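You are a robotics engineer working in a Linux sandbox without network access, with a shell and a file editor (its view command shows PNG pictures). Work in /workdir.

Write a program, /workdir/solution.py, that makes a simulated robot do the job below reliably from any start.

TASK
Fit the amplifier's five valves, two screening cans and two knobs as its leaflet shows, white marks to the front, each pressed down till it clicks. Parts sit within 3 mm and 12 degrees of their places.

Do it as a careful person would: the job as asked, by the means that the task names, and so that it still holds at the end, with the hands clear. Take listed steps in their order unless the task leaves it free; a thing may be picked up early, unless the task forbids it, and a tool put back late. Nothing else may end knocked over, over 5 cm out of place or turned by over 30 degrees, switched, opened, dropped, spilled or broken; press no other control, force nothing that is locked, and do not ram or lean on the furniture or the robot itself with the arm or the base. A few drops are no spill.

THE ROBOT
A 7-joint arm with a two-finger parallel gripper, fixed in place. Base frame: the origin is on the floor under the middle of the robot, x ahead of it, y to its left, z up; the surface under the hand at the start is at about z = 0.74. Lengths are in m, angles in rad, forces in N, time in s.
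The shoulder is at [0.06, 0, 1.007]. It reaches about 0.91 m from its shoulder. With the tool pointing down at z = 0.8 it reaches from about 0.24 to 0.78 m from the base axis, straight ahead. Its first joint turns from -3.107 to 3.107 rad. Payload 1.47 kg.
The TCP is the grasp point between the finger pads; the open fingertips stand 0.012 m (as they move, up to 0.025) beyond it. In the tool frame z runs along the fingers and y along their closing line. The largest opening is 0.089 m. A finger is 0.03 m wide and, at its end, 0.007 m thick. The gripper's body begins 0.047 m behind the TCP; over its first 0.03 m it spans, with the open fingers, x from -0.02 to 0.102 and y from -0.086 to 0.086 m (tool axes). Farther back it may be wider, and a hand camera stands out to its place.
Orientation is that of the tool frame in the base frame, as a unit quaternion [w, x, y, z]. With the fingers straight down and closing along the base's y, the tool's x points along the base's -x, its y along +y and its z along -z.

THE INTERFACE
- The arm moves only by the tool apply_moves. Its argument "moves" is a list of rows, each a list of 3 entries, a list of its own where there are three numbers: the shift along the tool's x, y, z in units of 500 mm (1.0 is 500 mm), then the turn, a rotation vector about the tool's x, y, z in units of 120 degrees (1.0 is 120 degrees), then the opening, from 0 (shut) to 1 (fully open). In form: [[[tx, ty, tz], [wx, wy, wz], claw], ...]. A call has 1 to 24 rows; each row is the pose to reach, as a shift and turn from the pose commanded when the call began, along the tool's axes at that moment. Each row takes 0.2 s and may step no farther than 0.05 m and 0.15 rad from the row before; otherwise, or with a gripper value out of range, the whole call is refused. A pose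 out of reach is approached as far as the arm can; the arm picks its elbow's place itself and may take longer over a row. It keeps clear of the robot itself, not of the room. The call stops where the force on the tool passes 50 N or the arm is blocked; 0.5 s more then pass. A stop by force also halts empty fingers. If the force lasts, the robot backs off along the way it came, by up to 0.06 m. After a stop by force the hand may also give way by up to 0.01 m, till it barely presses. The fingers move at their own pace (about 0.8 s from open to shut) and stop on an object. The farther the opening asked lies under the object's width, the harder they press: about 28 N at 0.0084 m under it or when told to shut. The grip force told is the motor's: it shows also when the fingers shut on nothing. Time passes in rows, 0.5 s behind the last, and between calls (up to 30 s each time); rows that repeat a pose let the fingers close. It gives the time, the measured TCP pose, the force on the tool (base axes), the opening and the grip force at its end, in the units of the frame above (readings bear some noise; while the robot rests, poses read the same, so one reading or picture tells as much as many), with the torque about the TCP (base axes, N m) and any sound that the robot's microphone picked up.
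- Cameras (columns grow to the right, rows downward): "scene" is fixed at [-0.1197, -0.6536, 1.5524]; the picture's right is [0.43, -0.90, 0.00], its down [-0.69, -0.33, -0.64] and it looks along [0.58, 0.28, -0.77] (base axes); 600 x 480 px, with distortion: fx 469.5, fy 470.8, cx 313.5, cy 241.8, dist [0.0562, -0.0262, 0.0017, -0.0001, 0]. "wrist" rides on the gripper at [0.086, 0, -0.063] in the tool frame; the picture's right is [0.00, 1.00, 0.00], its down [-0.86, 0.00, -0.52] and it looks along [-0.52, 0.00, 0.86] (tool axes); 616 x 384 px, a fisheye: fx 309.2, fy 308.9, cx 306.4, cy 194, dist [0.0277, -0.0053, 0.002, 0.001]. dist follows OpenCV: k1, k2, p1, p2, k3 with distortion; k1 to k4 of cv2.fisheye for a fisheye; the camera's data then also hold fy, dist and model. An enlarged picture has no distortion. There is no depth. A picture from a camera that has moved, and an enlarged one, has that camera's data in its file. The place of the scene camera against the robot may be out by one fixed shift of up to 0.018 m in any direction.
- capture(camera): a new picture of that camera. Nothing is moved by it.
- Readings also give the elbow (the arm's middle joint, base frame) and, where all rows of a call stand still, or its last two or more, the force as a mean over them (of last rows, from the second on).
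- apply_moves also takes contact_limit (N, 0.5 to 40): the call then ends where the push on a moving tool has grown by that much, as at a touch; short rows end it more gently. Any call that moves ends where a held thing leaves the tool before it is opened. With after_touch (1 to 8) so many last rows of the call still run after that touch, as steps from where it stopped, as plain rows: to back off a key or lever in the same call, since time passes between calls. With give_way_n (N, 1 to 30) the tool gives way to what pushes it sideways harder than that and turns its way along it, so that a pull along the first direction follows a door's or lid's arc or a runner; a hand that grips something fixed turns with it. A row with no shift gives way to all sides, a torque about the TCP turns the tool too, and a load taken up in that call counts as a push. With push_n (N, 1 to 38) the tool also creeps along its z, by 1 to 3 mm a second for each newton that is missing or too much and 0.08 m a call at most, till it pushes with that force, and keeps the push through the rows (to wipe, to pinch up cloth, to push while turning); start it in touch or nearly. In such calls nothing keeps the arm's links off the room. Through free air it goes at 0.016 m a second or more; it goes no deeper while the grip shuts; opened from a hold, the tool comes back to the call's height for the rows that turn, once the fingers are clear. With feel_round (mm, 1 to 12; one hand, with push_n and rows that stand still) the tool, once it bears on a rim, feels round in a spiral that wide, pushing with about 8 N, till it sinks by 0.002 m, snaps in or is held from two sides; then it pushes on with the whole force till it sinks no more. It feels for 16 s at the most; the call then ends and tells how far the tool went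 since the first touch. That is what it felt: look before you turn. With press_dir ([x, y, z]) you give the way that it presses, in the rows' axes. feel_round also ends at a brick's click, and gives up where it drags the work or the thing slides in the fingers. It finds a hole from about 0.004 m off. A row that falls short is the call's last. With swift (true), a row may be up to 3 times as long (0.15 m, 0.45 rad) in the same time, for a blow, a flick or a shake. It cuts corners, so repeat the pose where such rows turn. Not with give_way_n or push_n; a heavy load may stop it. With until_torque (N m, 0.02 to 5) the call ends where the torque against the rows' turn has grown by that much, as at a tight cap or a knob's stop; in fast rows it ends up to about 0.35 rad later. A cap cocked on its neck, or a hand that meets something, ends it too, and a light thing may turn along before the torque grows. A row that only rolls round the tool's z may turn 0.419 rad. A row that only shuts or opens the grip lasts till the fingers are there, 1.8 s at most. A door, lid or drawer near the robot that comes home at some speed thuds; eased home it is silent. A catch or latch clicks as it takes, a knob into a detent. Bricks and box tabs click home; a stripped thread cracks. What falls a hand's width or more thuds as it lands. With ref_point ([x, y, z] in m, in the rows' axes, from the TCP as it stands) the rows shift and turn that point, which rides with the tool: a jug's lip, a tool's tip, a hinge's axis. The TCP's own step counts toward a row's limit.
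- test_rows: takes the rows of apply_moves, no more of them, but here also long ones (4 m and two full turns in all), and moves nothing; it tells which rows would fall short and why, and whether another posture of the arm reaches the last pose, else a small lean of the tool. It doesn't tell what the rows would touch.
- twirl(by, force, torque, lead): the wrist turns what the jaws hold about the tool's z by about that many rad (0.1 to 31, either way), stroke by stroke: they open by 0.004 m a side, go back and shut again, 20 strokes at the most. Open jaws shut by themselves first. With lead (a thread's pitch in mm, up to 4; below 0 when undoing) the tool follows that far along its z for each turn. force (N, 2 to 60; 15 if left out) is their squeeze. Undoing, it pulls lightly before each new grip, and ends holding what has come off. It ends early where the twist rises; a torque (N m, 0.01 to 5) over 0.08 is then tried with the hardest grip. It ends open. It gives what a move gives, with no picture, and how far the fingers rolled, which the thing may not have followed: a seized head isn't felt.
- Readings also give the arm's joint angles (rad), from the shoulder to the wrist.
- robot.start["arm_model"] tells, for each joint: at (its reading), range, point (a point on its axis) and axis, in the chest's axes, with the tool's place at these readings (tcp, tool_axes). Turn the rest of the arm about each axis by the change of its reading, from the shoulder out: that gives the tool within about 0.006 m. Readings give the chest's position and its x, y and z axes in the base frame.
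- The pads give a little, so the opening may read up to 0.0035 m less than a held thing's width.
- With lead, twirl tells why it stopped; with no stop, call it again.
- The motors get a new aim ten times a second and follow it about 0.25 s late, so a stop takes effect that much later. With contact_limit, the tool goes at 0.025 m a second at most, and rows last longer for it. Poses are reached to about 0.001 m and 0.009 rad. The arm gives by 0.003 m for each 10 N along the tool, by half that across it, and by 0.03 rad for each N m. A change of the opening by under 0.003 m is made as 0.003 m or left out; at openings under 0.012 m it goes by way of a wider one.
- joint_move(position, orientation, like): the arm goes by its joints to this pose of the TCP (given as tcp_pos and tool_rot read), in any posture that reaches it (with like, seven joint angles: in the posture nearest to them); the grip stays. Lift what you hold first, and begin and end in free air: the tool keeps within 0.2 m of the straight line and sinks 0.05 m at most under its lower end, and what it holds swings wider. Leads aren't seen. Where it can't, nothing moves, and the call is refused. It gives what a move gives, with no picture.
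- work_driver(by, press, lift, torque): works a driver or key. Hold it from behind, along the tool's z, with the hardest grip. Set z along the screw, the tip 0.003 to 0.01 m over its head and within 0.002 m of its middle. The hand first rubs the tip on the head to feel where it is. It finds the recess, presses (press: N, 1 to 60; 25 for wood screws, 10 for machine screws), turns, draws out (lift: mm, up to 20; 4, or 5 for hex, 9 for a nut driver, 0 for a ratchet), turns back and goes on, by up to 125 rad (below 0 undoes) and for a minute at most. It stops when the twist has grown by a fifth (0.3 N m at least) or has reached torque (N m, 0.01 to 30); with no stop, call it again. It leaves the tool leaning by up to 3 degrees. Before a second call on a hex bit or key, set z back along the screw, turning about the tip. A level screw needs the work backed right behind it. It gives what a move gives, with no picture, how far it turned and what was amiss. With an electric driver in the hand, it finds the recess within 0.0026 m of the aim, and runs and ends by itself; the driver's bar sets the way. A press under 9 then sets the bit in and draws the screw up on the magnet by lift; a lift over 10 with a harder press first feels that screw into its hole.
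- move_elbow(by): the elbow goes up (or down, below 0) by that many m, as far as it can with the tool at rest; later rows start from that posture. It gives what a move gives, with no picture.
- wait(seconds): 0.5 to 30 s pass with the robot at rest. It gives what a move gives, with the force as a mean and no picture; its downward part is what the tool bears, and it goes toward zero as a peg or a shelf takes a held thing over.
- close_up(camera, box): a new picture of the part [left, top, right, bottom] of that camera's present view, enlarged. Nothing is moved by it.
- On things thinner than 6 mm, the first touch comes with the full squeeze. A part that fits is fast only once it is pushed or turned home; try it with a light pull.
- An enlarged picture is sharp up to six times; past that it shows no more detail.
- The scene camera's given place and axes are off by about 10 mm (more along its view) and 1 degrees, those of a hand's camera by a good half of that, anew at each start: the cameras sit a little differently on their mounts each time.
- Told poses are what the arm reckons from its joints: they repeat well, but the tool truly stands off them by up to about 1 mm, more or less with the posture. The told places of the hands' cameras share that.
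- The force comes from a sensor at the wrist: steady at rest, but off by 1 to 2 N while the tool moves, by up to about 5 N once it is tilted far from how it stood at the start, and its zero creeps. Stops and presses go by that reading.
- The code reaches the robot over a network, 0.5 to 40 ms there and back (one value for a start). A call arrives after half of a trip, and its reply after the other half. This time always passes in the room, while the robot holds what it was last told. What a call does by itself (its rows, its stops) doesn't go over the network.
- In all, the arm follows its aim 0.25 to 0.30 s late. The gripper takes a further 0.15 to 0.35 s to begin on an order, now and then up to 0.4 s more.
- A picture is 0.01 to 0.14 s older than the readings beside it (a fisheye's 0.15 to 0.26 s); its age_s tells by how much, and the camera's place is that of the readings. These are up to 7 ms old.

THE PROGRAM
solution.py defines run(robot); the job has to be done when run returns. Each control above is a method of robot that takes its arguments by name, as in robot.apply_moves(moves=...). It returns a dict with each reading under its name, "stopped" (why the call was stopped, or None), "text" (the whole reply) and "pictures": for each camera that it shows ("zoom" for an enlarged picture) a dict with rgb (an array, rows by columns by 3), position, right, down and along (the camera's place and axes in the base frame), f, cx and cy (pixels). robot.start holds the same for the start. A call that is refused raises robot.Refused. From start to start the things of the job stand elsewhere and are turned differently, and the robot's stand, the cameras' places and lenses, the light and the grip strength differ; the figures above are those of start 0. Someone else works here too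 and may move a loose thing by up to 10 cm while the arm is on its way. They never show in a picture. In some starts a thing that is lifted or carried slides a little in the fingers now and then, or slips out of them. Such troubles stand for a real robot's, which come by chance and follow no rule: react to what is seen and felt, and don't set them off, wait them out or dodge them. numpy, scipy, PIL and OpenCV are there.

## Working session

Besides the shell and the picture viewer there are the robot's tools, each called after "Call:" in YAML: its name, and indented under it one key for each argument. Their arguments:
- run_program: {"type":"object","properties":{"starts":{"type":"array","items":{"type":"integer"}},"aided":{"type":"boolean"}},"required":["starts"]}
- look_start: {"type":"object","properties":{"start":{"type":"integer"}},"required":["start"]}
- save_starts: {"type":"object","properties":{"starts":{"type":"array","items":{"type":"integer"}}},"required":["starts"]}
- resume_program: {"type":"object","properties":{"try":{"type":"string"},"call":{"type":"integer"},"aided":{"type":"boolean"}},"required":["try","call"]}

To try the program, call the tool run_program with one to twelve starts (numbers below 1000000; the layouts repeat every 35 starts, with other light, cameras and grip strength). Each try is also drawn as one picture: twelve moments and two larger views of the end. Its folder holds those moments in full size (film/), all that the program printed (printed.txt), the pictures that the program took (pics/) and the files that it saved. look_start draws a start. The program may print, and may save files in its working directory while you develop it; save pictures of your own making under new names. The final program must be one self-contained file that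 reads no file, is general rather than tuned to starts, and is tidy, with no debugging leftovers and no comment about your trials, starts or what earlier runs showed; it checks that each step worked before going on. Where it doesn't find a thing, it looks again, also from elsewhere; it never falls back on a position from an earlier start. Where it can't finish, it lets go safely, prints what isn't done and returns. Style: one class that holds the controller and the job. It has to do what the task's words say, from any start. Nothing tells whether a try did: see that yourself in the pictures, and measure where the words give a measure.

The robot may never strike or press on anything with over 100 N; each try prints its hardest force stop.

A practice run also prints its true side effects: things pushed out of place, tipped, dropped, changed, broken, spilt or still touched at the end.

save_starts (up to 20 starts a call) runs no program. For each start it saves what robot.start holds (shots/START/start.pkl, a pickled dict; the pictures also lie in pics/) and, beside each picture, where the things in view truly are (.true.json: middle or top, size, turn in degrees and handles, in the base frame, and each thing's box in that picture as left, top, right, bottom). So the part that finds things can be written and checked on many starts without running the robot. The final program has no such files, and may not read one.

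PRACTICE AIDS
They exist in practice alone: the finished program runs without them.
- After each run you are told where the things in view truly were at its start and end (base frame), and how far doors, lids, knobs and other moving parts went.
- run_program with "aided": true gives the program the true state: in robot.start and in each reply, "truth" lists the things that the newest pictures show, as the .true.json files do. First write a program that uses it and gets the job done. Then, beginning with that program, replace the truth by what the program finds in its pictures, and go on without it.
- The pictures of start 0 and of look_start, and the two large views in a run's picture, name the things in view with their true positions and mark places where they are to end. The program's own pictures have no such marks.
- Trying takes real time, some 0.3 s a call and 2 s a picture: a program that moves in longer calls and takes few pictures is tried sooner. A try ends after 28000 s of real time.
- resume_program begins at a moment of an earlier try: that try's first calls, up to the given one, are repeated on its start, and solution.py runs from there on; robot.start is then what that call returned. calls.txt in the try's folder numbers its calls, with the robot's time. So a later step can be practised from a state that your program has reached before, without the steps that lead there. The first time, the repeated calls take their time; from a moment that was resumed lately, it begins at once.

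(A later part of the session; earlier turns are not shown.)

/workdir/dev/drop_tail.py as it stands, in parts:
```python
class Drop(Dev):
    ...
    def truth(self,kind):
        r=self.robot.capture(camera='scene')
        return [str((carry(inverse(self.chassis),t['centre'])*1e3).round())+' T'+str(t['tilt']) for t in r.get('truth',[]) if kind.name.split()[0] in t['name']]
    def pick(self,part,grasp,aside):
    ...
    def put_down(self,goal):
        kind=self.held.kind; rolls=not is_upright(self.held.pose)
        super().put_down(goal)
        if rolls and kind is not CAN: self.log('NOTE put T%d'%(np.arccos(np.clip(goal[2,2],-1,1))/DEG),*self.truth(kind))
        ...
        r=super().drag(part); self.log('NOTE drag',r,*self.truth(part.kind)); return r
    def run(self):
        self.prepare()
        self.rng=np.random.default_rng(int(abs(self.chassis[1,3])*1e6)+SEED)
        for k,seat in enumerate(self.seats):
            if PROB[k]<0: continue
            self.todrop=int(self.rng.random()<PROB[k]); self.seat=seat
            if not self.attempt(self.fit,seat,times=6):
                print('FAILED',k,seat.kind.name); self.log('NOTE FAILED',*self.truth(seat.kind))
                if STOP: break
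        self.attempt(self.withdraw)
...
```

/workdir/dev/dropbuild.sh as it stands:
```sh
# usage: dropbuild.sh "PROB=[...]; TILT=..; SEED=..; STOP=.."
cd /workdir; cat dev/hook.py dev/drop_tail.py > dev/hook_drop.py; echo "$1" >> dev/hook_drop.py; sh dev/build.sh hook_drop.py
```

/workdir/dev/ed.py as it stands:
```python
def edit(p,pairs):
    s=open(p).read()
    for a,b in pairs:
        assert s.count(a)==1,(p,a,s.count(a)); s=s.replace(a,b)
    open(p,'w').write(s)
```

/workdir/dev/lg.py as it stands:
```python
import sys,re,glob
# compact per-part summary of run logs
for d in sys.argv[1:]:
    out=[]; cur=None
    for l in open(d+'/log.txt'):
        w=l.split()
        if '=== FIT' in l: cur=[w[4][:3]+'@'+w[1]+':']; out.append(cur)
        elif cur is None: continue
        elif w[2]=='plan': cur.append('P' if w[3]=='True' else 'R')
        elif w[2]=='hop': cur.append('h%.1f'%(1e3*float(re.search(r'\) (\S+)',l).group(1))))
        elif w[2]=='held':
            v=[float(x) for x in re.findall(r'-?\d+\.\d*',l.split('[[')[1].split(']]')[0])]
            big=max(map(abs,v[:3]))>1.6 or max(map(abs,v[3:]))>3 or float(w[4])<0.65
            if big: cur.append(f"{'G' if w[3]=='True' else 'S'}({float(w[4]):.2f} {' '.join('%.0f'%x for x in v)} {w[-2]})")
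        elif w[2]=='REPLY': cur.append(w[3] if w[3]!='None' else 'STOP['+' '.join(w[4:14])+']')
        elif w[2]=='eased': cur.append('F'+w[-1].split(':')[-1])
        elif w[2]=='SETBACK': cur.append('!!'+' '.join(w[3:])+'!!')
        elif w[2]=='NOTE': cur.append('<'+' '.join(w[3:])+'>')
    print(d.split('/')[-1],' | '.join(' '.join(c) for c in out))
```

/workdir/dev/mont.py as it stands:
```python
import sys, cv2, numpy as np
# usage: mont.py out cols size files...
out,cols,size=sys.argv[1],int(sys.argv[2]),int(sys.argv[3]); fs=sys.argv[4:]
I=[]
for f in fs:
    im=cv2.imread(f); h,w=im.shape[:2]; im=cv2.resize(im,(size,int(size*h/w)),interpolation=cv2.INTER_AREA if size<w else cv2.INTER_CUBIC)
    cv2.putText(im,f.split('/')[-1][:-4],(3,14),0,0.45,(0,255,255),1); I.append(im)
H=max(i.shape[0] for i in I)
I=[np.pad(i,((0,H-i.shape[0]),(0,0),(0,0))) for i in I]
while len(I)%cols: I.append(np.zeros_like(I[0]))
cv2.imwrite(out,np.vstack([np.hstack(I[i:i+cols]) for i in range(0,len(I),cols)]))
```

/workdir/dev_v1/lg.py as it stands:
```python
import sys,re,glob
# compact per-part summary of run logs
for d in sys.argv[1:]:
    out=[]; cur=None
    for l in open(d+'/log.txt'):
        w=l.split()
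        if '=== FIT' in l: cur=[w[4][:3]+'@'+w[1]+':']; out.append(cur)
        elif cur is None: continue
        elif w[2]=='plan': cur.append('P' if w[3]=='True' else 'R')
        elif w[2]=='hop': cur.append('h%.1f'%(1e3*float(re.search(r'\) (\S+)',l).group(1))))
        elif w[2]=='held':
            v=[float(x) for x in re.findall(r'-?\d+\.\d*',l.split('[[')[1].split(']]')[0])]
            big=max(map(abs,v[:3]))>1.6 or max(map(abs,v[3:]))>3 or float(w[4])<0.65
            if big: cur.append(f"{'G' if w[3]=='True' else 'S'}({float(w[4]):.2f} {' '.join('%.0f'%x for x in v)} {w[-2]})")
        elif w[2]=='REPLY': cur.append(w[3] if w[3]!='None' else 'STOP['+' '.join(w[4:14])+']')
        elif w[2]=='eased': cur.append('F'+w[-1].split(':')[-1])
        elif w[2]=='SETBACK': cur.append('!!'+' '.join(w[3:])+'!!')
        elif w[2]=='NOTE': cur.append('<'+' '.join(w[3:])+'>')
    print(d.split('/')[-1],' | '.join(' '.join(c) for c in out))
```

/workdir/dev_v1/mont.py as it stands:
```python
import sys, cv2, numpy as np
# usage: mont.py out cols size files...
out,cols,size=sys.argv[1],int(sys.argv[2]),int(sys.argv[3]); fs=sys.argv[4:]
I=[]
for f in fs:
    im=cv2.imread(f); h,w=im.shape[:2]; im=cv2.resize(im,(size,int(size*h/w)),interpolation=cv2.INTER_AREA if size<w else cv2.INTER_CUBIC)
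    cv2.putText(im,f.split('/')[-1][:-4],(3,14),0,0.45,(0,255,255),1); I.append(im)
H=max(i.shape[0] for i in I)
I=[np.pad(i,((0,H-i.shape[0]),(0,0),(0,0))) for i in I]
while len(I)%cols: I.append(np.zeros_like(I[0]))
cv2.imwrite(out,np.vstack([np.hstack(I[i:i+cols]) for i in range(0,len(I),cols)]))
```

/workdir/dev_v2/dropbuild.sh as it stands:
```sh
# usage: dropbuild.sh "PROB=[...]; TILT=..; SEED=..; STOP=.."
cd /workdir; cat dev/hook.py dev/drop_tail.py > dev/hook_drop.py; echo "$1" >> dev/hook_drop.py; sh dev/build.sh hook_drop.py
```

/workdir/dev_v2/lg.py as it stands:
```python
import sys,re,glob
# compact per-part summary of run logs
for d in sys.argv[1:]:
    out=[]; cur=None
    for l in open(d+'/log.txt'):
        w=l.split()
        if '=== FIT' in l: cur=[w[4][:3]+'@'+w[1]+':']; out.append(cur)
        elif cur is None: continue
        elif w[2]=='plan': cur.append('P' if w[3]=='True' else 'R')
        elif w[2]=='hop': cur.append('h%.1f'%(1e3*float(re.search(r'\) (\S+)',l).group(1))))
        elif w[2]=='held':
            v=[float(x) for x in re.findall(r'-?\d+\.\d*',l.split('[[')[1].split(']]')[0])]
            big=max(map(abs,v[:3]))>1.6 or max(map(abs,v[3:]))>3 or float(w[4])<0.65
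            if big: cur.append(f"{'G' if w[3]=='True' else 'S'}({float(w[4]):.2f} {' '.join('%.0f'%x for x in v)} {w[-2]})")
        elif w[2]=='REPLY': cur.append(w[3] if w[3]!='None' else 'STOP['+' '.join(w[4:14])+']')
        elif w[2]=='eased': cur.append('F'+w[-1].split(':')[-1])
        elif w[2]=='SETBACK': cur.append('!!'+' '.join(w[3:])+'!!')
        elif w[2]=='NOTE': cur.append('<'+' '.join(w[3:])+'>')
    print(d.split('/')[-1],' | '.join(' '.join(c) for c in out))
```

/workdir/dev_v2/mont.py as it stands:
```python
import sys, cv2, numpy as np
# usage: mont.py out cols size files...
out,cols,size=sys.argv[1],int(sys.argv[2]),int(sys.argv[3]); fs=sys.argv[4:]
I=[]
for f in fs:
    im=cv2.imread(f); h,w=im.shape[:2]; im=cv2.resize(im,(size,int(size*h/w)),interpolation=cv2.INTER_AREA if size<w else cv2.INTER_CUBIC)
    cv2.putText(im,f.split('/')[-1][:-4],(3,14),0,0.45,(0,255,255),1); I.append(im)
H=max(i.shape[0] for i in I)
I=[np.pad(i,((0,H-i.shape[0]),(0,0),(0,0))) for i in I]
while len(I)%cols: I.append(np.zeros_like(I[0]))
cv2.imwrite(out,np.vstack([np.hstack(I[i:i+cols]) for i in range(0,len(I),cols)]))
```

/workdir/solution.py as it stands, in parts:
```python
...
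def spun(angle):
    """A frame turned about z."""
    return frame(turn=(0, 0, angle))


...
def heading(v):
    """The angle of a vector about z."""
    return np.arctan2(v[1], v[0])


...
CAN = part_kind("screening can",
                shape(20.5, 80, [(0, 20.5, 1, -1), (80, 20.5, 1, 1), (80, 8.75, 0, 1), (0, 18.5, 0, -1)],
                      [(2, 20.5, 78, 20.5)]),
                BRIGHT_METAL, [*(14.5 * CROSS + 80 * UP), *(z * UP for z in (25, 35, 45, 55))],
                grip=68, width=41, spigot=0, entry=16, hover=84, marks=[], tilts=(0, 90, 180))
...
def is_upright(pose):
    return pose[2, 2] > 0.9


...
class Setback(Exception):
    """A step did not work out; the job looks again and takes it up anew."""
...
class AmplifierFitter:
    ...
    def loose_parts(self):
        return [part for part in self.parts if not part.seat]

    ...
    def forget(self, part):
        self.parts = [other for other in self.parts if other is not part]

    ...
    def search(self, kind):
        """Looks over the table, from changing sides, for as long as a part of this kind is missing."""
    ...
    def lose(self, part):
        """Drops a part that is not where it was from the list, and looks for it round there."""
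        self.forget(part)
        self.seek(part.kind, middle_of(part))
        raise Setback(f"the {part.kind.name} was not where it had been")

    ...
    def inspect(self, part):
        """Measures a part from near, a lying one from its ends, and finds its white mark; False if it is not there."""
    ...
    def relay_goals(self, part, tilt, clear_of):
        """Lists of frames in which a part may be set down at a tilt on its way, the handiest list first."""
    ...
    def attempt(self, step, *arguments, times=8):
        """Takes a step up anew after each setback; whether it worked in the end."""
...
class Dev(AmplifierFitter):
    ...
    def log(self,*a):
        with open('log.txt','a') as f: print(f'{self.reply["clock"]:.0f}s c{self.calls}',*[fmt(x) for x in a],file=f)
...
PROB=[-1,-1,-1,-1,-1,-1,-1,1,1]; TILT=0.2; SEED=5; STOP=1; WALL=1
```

```bash
cd /workdir/dev && python - <<'E'
from ed import edit
edit('drop_tail.py',[
 ('''            if PROB[k]<0: continue
''','''            if PROB[k]<0: continue
            if k==5 and UPEND: self.attempt(self.upend,times=2)
'''),
 ('''    def run(self):''','''    def upend(self):
        self.todrop=0; self.search(CAN); part=[p for p in self.loose_parts() if p.kind is CAN][0]
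        for tilt in (90,180):
            if not self.inspect(part): self.lose(part)
            if not is_upright(part.pose): part.pose=part.pose@spun(heading(-part.pose[2,:3]))
            plan=self.plan(part,self.relay_goals(part,tilt,None))
            if not plan: raise Setback('no staging plan')
            self.pick(part,plan[0],plan[2]); self.put_down(plan[1])
        self.log('NOTE staged',*self.truth(CAN)); self.forget(part)
    def run(self):'''),
])
E
cd ..; sh dev/dropbuild.sh "PROB=[-1,-1,-1,0,0,0.3,0.9,-1,-1]; TILT=0.3; SEED=7; STOP=1; WALL=0; UPEND=1"; tail -1 solution.py
```

```text
PROB=[-1,-1,-1,0,0,0.3,0.9,-1,-1]; TILT=0.3; SEED=7; STOP=1; WALL=0; UPEND=1
```

Call:
run_program:
  starts: [33,5,13,22]
  aided: true

```text
start 33: the program ran to its end; ended at 537 s after 335 calls; force stops 0; side effects: none; picture: runs/037_start33/film.png
truly, at the start (base frame, m): brown based valve middle [0.664, 0.21, 0.798], turned -74.0 degrees; black based valve middle [0.589, 0.215, 0.796], turned -44.0 degrees; black based valve middle [0.601, -0.267, 0.796], turned -143.0 degrees; red valve middle [0.526, -0.263, 0.784], turned -58.0 degrees; red valve middle [0.514, 0.221, 0.784], turned -129.0 degrees; screening can middle [0.627, 0.341, 0.78], turned -80.0 degrees; screening can middle [0.584, -0.368, 0.78], turned -103.0 degrees; pointer knob middle [0.506, 0.338, 0.749], turned -122.0 degrees; pointer knob middle [0.372, -0.32, 0.749], turned -68.0 degrees; long valve rack middle [0.589, 0.215, 0.751], turned -94.0 degrees; amplifier chassis middle [0.6, -0.02, 0.792], turned -90.0 degrees
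truly, at the end (base frame, m): brown based valve middle [0.664, 0.21, 0.798], turned -74.0 degrees; black based valve middle [0.589, 0.215, 0.796], turned -44.0 degrees; black based valve middle [0.601, -0.267, 0.796], turned -143.0 degrees; red valve middle [0.588, -0.14, 0.824], turned -90.0 degrees; red valve middle [0.588, 0.1, 0.824], turned -90.0 degrees; screening can middle [0.588, 0.1, 0.826], turned 131.0 degrees; screening can middle [0.588, -0.14, 0.826], turned 167.0 degrees; pointer knob middle [0.506, 0.338, 0.749], turned -122.0 degrees; pointer knob middle [0.372, -0.32, 0.749], turned -68.0 degrees; amplifier chassis middle [0.6, -0.02, 0.792], turned -90.0 degrees; short valve rack middle [0.564, -0.265, 0.751], turned -93.0 degrees; amplifier leaflet middle [0.847, -0.056, 0.873], turned -98.0 degrees; long valve rack middle [0.589, 0.215, 0.751], turned -94.0 degrees
Setback: no staging plan.
Setback: no staging plan.
Setback: the screening can slipped out of the fingers.

start 5: the program ran to its end; ended at 590 s after 339 calls; force stops 0; side effects: none; picture: runs/037_start5/film.png
truly, at the start (base frame, m): brown based valve middle [0.608, 0.26, 0.798], turned 35.0 degrees; black based valve middle [0.54, 0.26, 0.796], turned -38.0 degrees; black based valve middle [0.599, -0.21, 0.796], turned -140.0 degrees; red valve middle [0.524, -0.211, 0.784], turned -55.0 degrees; red valve middle [0.465, 0.257, 0.784], turned -123.0 degrees; screening can middle [0.571, 0.358, 0.78], turned -114.0 degrees; screening can middle [0.606, -0.322, 0.78], turned -55.0 degrees; pointer knob middle [0.384, 0.365, 0.749], turned -129.0 degrees; pointer knob middle [0.469, -0.336, 0.749], turned -55.0 degrees; amplifier chassis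 middle [0.55, 0.03, 0.792], turned -90.0 degrees; short valve rack middle [0.561, -0.211, 0.751], turned -90.0 degrees; amplifier leaflet middle [0.85, 0.045, 0.873], turned -87.0 degrees; long valve rack middle [0.54, 0.26, 0.751], turned -88.0 degrees
truly, at the end (base frame, m): brown based valve middle [0.608, 0.26, 0.798], turned 35.0 degrees; black based valve middle [0.54, 0.26, 0.796], turned -38.0 degrees; black based valve middle [0.599, -0.21, 0.796], turned -140.0 degrees; red valve middle [0.538, -0.09, 0.824], turned -90.0 degrees; red valve middle [0.538, 0.15, 0.824], turned -90.0 degrees; screening can middle [0.538, 0.15, 0.826], turned 66.0 degrees; screening can middle [0.538, -0.09, 0.826], turned 95.0 degrees; pointer knob middle [0.384, 0.365, 0.749], turned -129.0 degrees; pointer knob middle [0.469, -0.336, 0.749], turned -55.0 degrees; amplifier chassis middle [0.55, 0.03, 0.792], turned -90.0 degrees; short valve rack middle [0.561, -0.211, 0.751], turned -90.0 degrees; amplifier leaflet middle [0.85, 0.045, 0.873], turned -87.0 degrees; long valve rack middle [0.54, 0.26, 0.751], turned -88.0 degrees
Setback: no staging plan.
Setback: no staging plan.
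Setback: the screening can slipped out of the fingers.

start 13: the program ran to its end; ended at 1205 s after 537 calls; force stops 0; side effects: none; picture: runs/037_start13/film.png
truly, at the start (base frame, m): brown based valve middle [0.631, 0.073, 0.798], turned -65.0 degrees; black based valve middle [0.556, 0.066, 0.796], turned -35.0 degrees; black based valve middle [0.62, -0.399, 0.796], turned -137.0 degrees; red valve middle [0.545, -0.403, 0.784], turned -52.0 degrees; red valve middle [0.481, 0.06, 0.784], turned -120.0 degrees; screening can middle [0.603, 0.204, 0.76], turned -11.0 degrees; screening can middle [0.642, -0.499, 0.76], turned -97.0 degrees; pointer knob middle [0.462, 0.174, 0.749], turned -120.0 degrees; pointer knob middle [0.437, -0.397, 0.749], turned -2.0 degrees; short valve rack middle [0.582, -0.401, 0.751], turned -87.0 degrees; amplifier chassis middle [0.6, -0.17, 0.792], turned -90.0 degrees
truly, at the end (base frame, m): 
Setback: the screening can slipped out of the fingers.
Setback: the screening can could not be set up for fitting.
FAILED 5 screening can

start 22: the program ran to its end; ended at 758 s after 463 calls; force stops 0; side effects: none; picture: runs/037_start22/film.png
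truly, at the start (base frame, m): brown based valve middle [0.65, 0.125, 0.798], turned -63.0 degrees; black based valve middle [0.575, 0.116, 0.796], turned -33.0 degrees; black based valve middle [0.617, -0.36, 0.796], turned -145.0 degrees; red valve middle [0.543, -0.353, 0.784], turned -60.0 degrees; red valve middle [0.501, 0.108, 0.784], turned -118.0 degrees; screening can middle [0.619, 0.204, 0.78], turned -76.0 degrees; screening can middle [0.629, -0.504, 0.76], turned -66.0 degrees; pointer knob middle [0.399, 0.155, 0.749], turned -82.0 degrees; pointer knob middle [0.474, -0.483, 0.749], turned -154.0 degrees; amplifier chassis middle [0.6, -0.12, 0.792], turned -90.0 degrees; long valve rack middle [0.575, 0.116, 0.751], turned -83.0 degrees; short valve rack middle [0.58, -0.356, 0.751], turned -95.0 degrees
truly, at the end (base frame, m): brown based valve middle [0.65, 0.125, 0.798], turned -63.0 degrees; black based valve middle [0.575, 0.116, 0.796], turned -33.0 degrees; black based valve middle [0.617, -0.36, 0.796], turned -145.0 degrees; red valve middle [0.588, -0.24, 0.824], turned -90.0 degrees; red valve middle [0.588, 0.0, 0.824], turned -90.0 degrees; screening can middle [0.588, 0.0, 0.826], turned 24.0 degrees; screening can middle [0.588, -0.24, 0.826], turned -12.0 degrees; pointer knob middle [0.399, 0.155, 0.749], turned -82.0 degrees; pointer knob middle [0.474, -0.483, 0.749], turned -154.0 degrees; amplifier chassis middle [0.6, -0.12, 0.792], turned -90.0 degrees; short valve rack middle [0.58, -0.356, 0.751], turned -95.0 degrees; amplifier leaflet middle [0.916, -0.13, 0.873], turned -90.0 degrees; long valve rack middle [0.575, 0.116, 0.751], turned -83.0 degrees
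Setback: the screening can slipped out of the fingers.
Setback: the screening can slipped out of the fingers.
```

```bash
cd /workdir && python dev/lg.py runs/037* | sed 's/|/\n /g' | cut -c1-520 | uniq -f1 | head -40
```

```text
037_start13 red@c35: P h1.3 snap F24/4 
  red@c75: P h1.4 snap F24/3 G(0.61 0 1 0 0 -0 -0 d19) <staged [ -2. -375. -42.] T90 [179. 0. -22.] T180> 
  scr@c191: R thud <dropped [ -2. -375. -42.] T90 [127. -49. -20.] T135> !!the screening can slipped out of the fingers!! 
  scr@c294: R R R R R R R !!the screening can could not be set up for fitting!! <FAILED>
037_start22 red@c35: P h1.5 snap F24/4 
  red@c80: P h1.6 snap F22/3 <staged [ -18. -324. -23.] T0 [220. 199. -23.] T180> 
  scr@c199: P thud <dropped [ 40. -389. -42.] T90 [220. 199. -23.] T180> !!the screening can slipped out of the fingers!! 
  scr@c254: R P h15.6 h2.4 snap F20/5 
  scr@c332: R <dropped [ 12. -120. 23.] T0 [187. 214. -42.] T90> !!the screening can slipped out of the fingers!! 
  scr@c372: R S(0.97 -0 -0 2 0 2 -0 d46) P S(0.94 -0 -0 -3 -0 0 -0 d50) h1.7 snap F16/5
037_start33 red@c35: P S(0.77 -6 3 -4 -1 -5 1 d6) h-0.6 S(0.89 4 -2 4 1 4 -0 d8) snap F20/2 
  red@c86: P h1.1 snap F24/5 
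  scr@c148: P h1.6 snap F17/2 
  scr@c202: P <dropped [ 13. -121. 25.] T0 [148. 470. -40.] T90> !!the screening can slipped out of the fingers!! 
  scr@c244: R P h16.1 h4.3 snap F18/3
037_start5 red@c35: P h1.0 snap F22/5 
  red@c75: P h1.2 snap F23/5 
  scr@c131: P h1.1 snap F16/5 
  scr@c181: P thud <dropped [ 12. -119. 24.] T0 [-143. 363. -41.] T90> !!the screening can slipped out of the fingers!! 
  scr@c221: R S(0.48 -1 -1 3 -0 15 -0 d29) R P h1.4 snap F21/5
```

```bash
cd /workdir && grep -n -A48 'NOTE dropped' runs/037_start13/log.txt | cut -c1-175; sed -n 14,30p runs/037_start33/log.txt | cut -c1-150;  python dev/mont.py view/a.png 4 450 $(ls runs/037_start13/d*.jpg | tail -6) runs/037_start33/d00[68]_held.jpg
```

```text
61:565s c271 NOTE dropped [  -2. -375.  -42.] T90 [127. -49. -20.] T135
62-566s c272 SETBACK the screening can slipped out of the fingers
63-581s c279 scan s32 2 203.4838
64-597s c286 refit screening can 0.3684 [[ 480.6 -129.2  780.4] [ 68.7  69.  -69.4]] d33 0.0888
65-638s c294 refit screening can 0.9143 [[ 500.3 -110.   810.4] [152.1  28.3 -63.1]] d34 0.0888
66-638s c294 part screening can [126. -48. -20.] tilt 134 0.9143 True
67-638s c294 === FIT screening can [  12. -120.  -16.]
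68-649s c302 refit screening can 0.9197 [[ 500.2 -110.3  810.4] [152.5  27.9 -63. ]] d35 0.0888
69-649s c302 plan False [[-3.7 -2.1 49.7] [-13.3  49.8  28. ]] [[ 380.8 -270.9  820.2] [166.3  68.9  -0. ]] [ 0. -0.  0.] screening can
70-659s c306 refit screening can 0.8086 [[ 0.2 -0.2 -0.4] [-0.2  0.3 -0.2]] d36 0.0627
71-673s c317 held True 0.9953 [[-0.6  0.3  0.2] [-0.1  0.2 -0. ]] d37 0.0399
72-684s c321 held False 0.9889 [[ 0.2 -0.1 -0.1] [ 0.  -0.1  0. ]] d38 0.0399
73-706s c333 refit screening can 0.8841 [[ 382.5 -271.5  820. ] [-166.3  -68.9   -0.1]] d39 0.0634
74-706s c333 plan False [[ 4.2  0.  35.8] [-0.  45.1  0. ]] [[ 420.8 -170.9  820.2] [173.9  46.6  -0. ]] [ 0. -0.  0.] screening can
75-743s c337 refit screening can 0.9922 [[-0.  -0.4 -0. ] [-0.  0.  0.]] d40 0.0634
76-755s c346 held True 0.9493 [[-0.  -0.   0.1] [0.  0.2 0. ]] d41 0.0403
77-763s c350 held False 0.8986 [[0.2 0.2 0.1] [ 0.1 -0.1 -0. ]] d42 0.0403
78-785s c362 refit screening can 0.9063 [[ 421.3 -171.9  820.1] [-173.9  -46.6   -0.1]] d43 0.0634
79-785s c362 plan False [[ 4.2  0.  35.8] [-0. 45.  0.]] [[ 380.8 -270.9  820.2] [178.5  23.5  -0. ]] [ 0. -0. -0.] screening can
80-823s c366 refit screening can 0.9927 [[-0.  -0.6  0.2] [ 0. -0. -0.]] d44 0.0634
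81-838s c379 held True 0.9547 [[-0.1  0.6 -0. ] [0. 0. 0.]] d45 0.0403
82-848s c383 held False 0.9651 [[ 0.6 -0.2 -0.2] [-0.  -0.3 -0. ]] d46 0.0403
83-874s c399 refit screening can 0.8894 [[ 380.9 -271.6  819.8] [-178.5  -23.5   -0. ]] d47 0.0634
84-874s c399 plan False [[ 4.2  0.  35.8] [-0. 45.  0.]] [[ 420.8 -170.9  820.2] [173.9  46.6  -0. ]] [ 0. -0. -0.] screening can
85-911s c403 refit screening can 0.9932 [[-0.3 -0.8  0.1] [-0. -0.  0.]] d48 0.0634
86-926s c416 held True 0.9604 [[ 0.1  0.2 -0.1] [ 0.  -0.1 -0. ]] d49 0.0403
87-934s c420 held False 0.8951 [[-0.4  0.1  0.1] [-0.   0.2 -0. ]] d50 0.0403
88-959s c435 refit screening can 0.9022 [[ 420.3 -171.   820.1] [173.8  46.6   0.1]] d51 0.0634
89-959s c435 plan False [[ 4.2  0.  35.8] [-0. 45.  0.]] [[ 380.8 -270.9  820.2] [178.5  23.5  -0. ]] [ 0. -0.  0.] screening can
90-997s c439 refit screening can 0.9929 [[-0.1 -0.6  0.1] [ 0. -0.  0.]] d52 0.0634
91-1012s c452 held True 0.9606 [[-0.1  0.5  0. ] [0.  0.1 0. ]] d53 0.0403
92-1022s c456 held False 0.9766 [[ 0.5 -0.2  0.1] [-0.  -0.2 -0. ]] d54 0.0403
93-1048s c472 refit screening can 0.8834 [[ 380.8 -271.1  820.1] [178.5  23.5   0.1]] d55 0.0634
94-1048s c472 plan False [[ 4.2  0.  35.8] [-0.  45.1  0. ]] [[ 420.8 -170.9  820.2] [173.9  46.6  -0. ]] [ 0. -0.  0.] screening can
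95-1086s c476 refit screening can 0.9933 [[-0.3 -0.1  0.3] [ 0. -0. -0.]] d56 0.0634
96-1101s c489 held True 0.9363 [[-0.1  1.3 -0. ] [0.1 0.1 0. ]] d57 0.0403
97-1109s c493 held False 0.9488 [[-0.4  0.2 -0.1] [ 0.1  0.2 -0. ]] d58 0.0403
98-1131s c505 refit screening can 0.9017 [[ 420.9 -171.2  819.7] [-173.9  -46.6   -0.1]] d59 0.0634
99-1131s c505 plan False [[ 4.2  0.  35.8] [-0. 45.  0.]] [[ 380.8 -270.9  820.2] [178.5  23.5  -0. ]] [ 0. -0.  0.] screening can
100-1169s c509 refit screening can 0.9932 [[-0.1 -0.4  0.1] [-0.  0.  0.]] d60 0.0634
101-1184s c522 held True 0.9533 [[ 0.3  0.9 -0. ] [ 0.1  0.  -0. ]] d61 0.0403
102-1193s c526 held False 0.9779 [[-0.  -0.1 -0.1] [-0. -0.  0.]] d62 0.0403
103-1203s c534 SETBACK the screening can could not be set up for fitting
104-1203s c534 NOTE FAILED
82s c41 refit red valve 0.6801 [[515.3 220.5 760.8] [ 0.   0.2 -0. ]] d3 0.0888
82s c41 plan True [[ 0.  0. 50.] [178.5 -23.5  -0. ]] [[589.2  99.3 800.7] [  0.   0. 180.]] [-0. -0.  0.]
86s c44 refit red valve 0.9078 [[-0.2 -0.1 -0.3] [-0.1  0.1  0. ]] d4 0.0487
101s c57 held True 0.9168 [[-0.1 -0.6  0.1] [0.2 0.2 1.3]] d5 0.0260
107s c61 held False 0.7720 [[-5.9  2.7 -3.9] [-1.3 -4.7  1. ]] d6 0.0260
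107s c61 goal pins 0.0111 [[  12.1 -119.8    0. ] [0. 0. 0.]]
113s c67 held False 0.8218 [[-0.  -0.4 -0.2] [-0.1  0.1 -0.2]] d7 0.0260
113s c67 goal pins 0.0008 [[  12.1 -119.9    0. ] [0. 0. 0.]]
120s c73 hop (0, 0, 0) -0.0006 [[-1.5  0.7 -0.6] [-0.2 -0.1 -0.2]]
120s c74 held False 0.8901 [[ 4.4 -1.6  3.8] [ 1.   4.  -0.4]] d8 0.0260
120s c74 off [[ 2.9 -0.9  3.2] [ 0.8  3.8 -0.7]]
126s c81 REPLY snap None [[583.3 101.2 849.8] [ 26.2 172.7  -0.3]] 0.0260 [-1.5 -0.4 19.8]
128s c84 eased 0.8499 [ 3.8 -0.1  2.6]  852.4:3/1 852.0:6/2 851.6:8/1 851.3:12/3 851.1:15/3 850.7:19/4 849.8:20/2
132s c86 === FIT red valve [ 12. 120.   0.]
147s c93 refit red valve 0.8516 [[ 527.7 -263.4  760.4] [-0.  -0.1  0. ]] d9 0.0487
147s c93 plan True [[ 0.  0. 50.] [180.   0.   0.]] [[ 589.1 -140.7  800.7] [  0.   0. 180.]] [ 0. -0.  0.]
156s c96 refit red valve 0.9131 [[ 0.7 -0.2 -0.2] [-0. -0.  0.]] d10 0.0487
```

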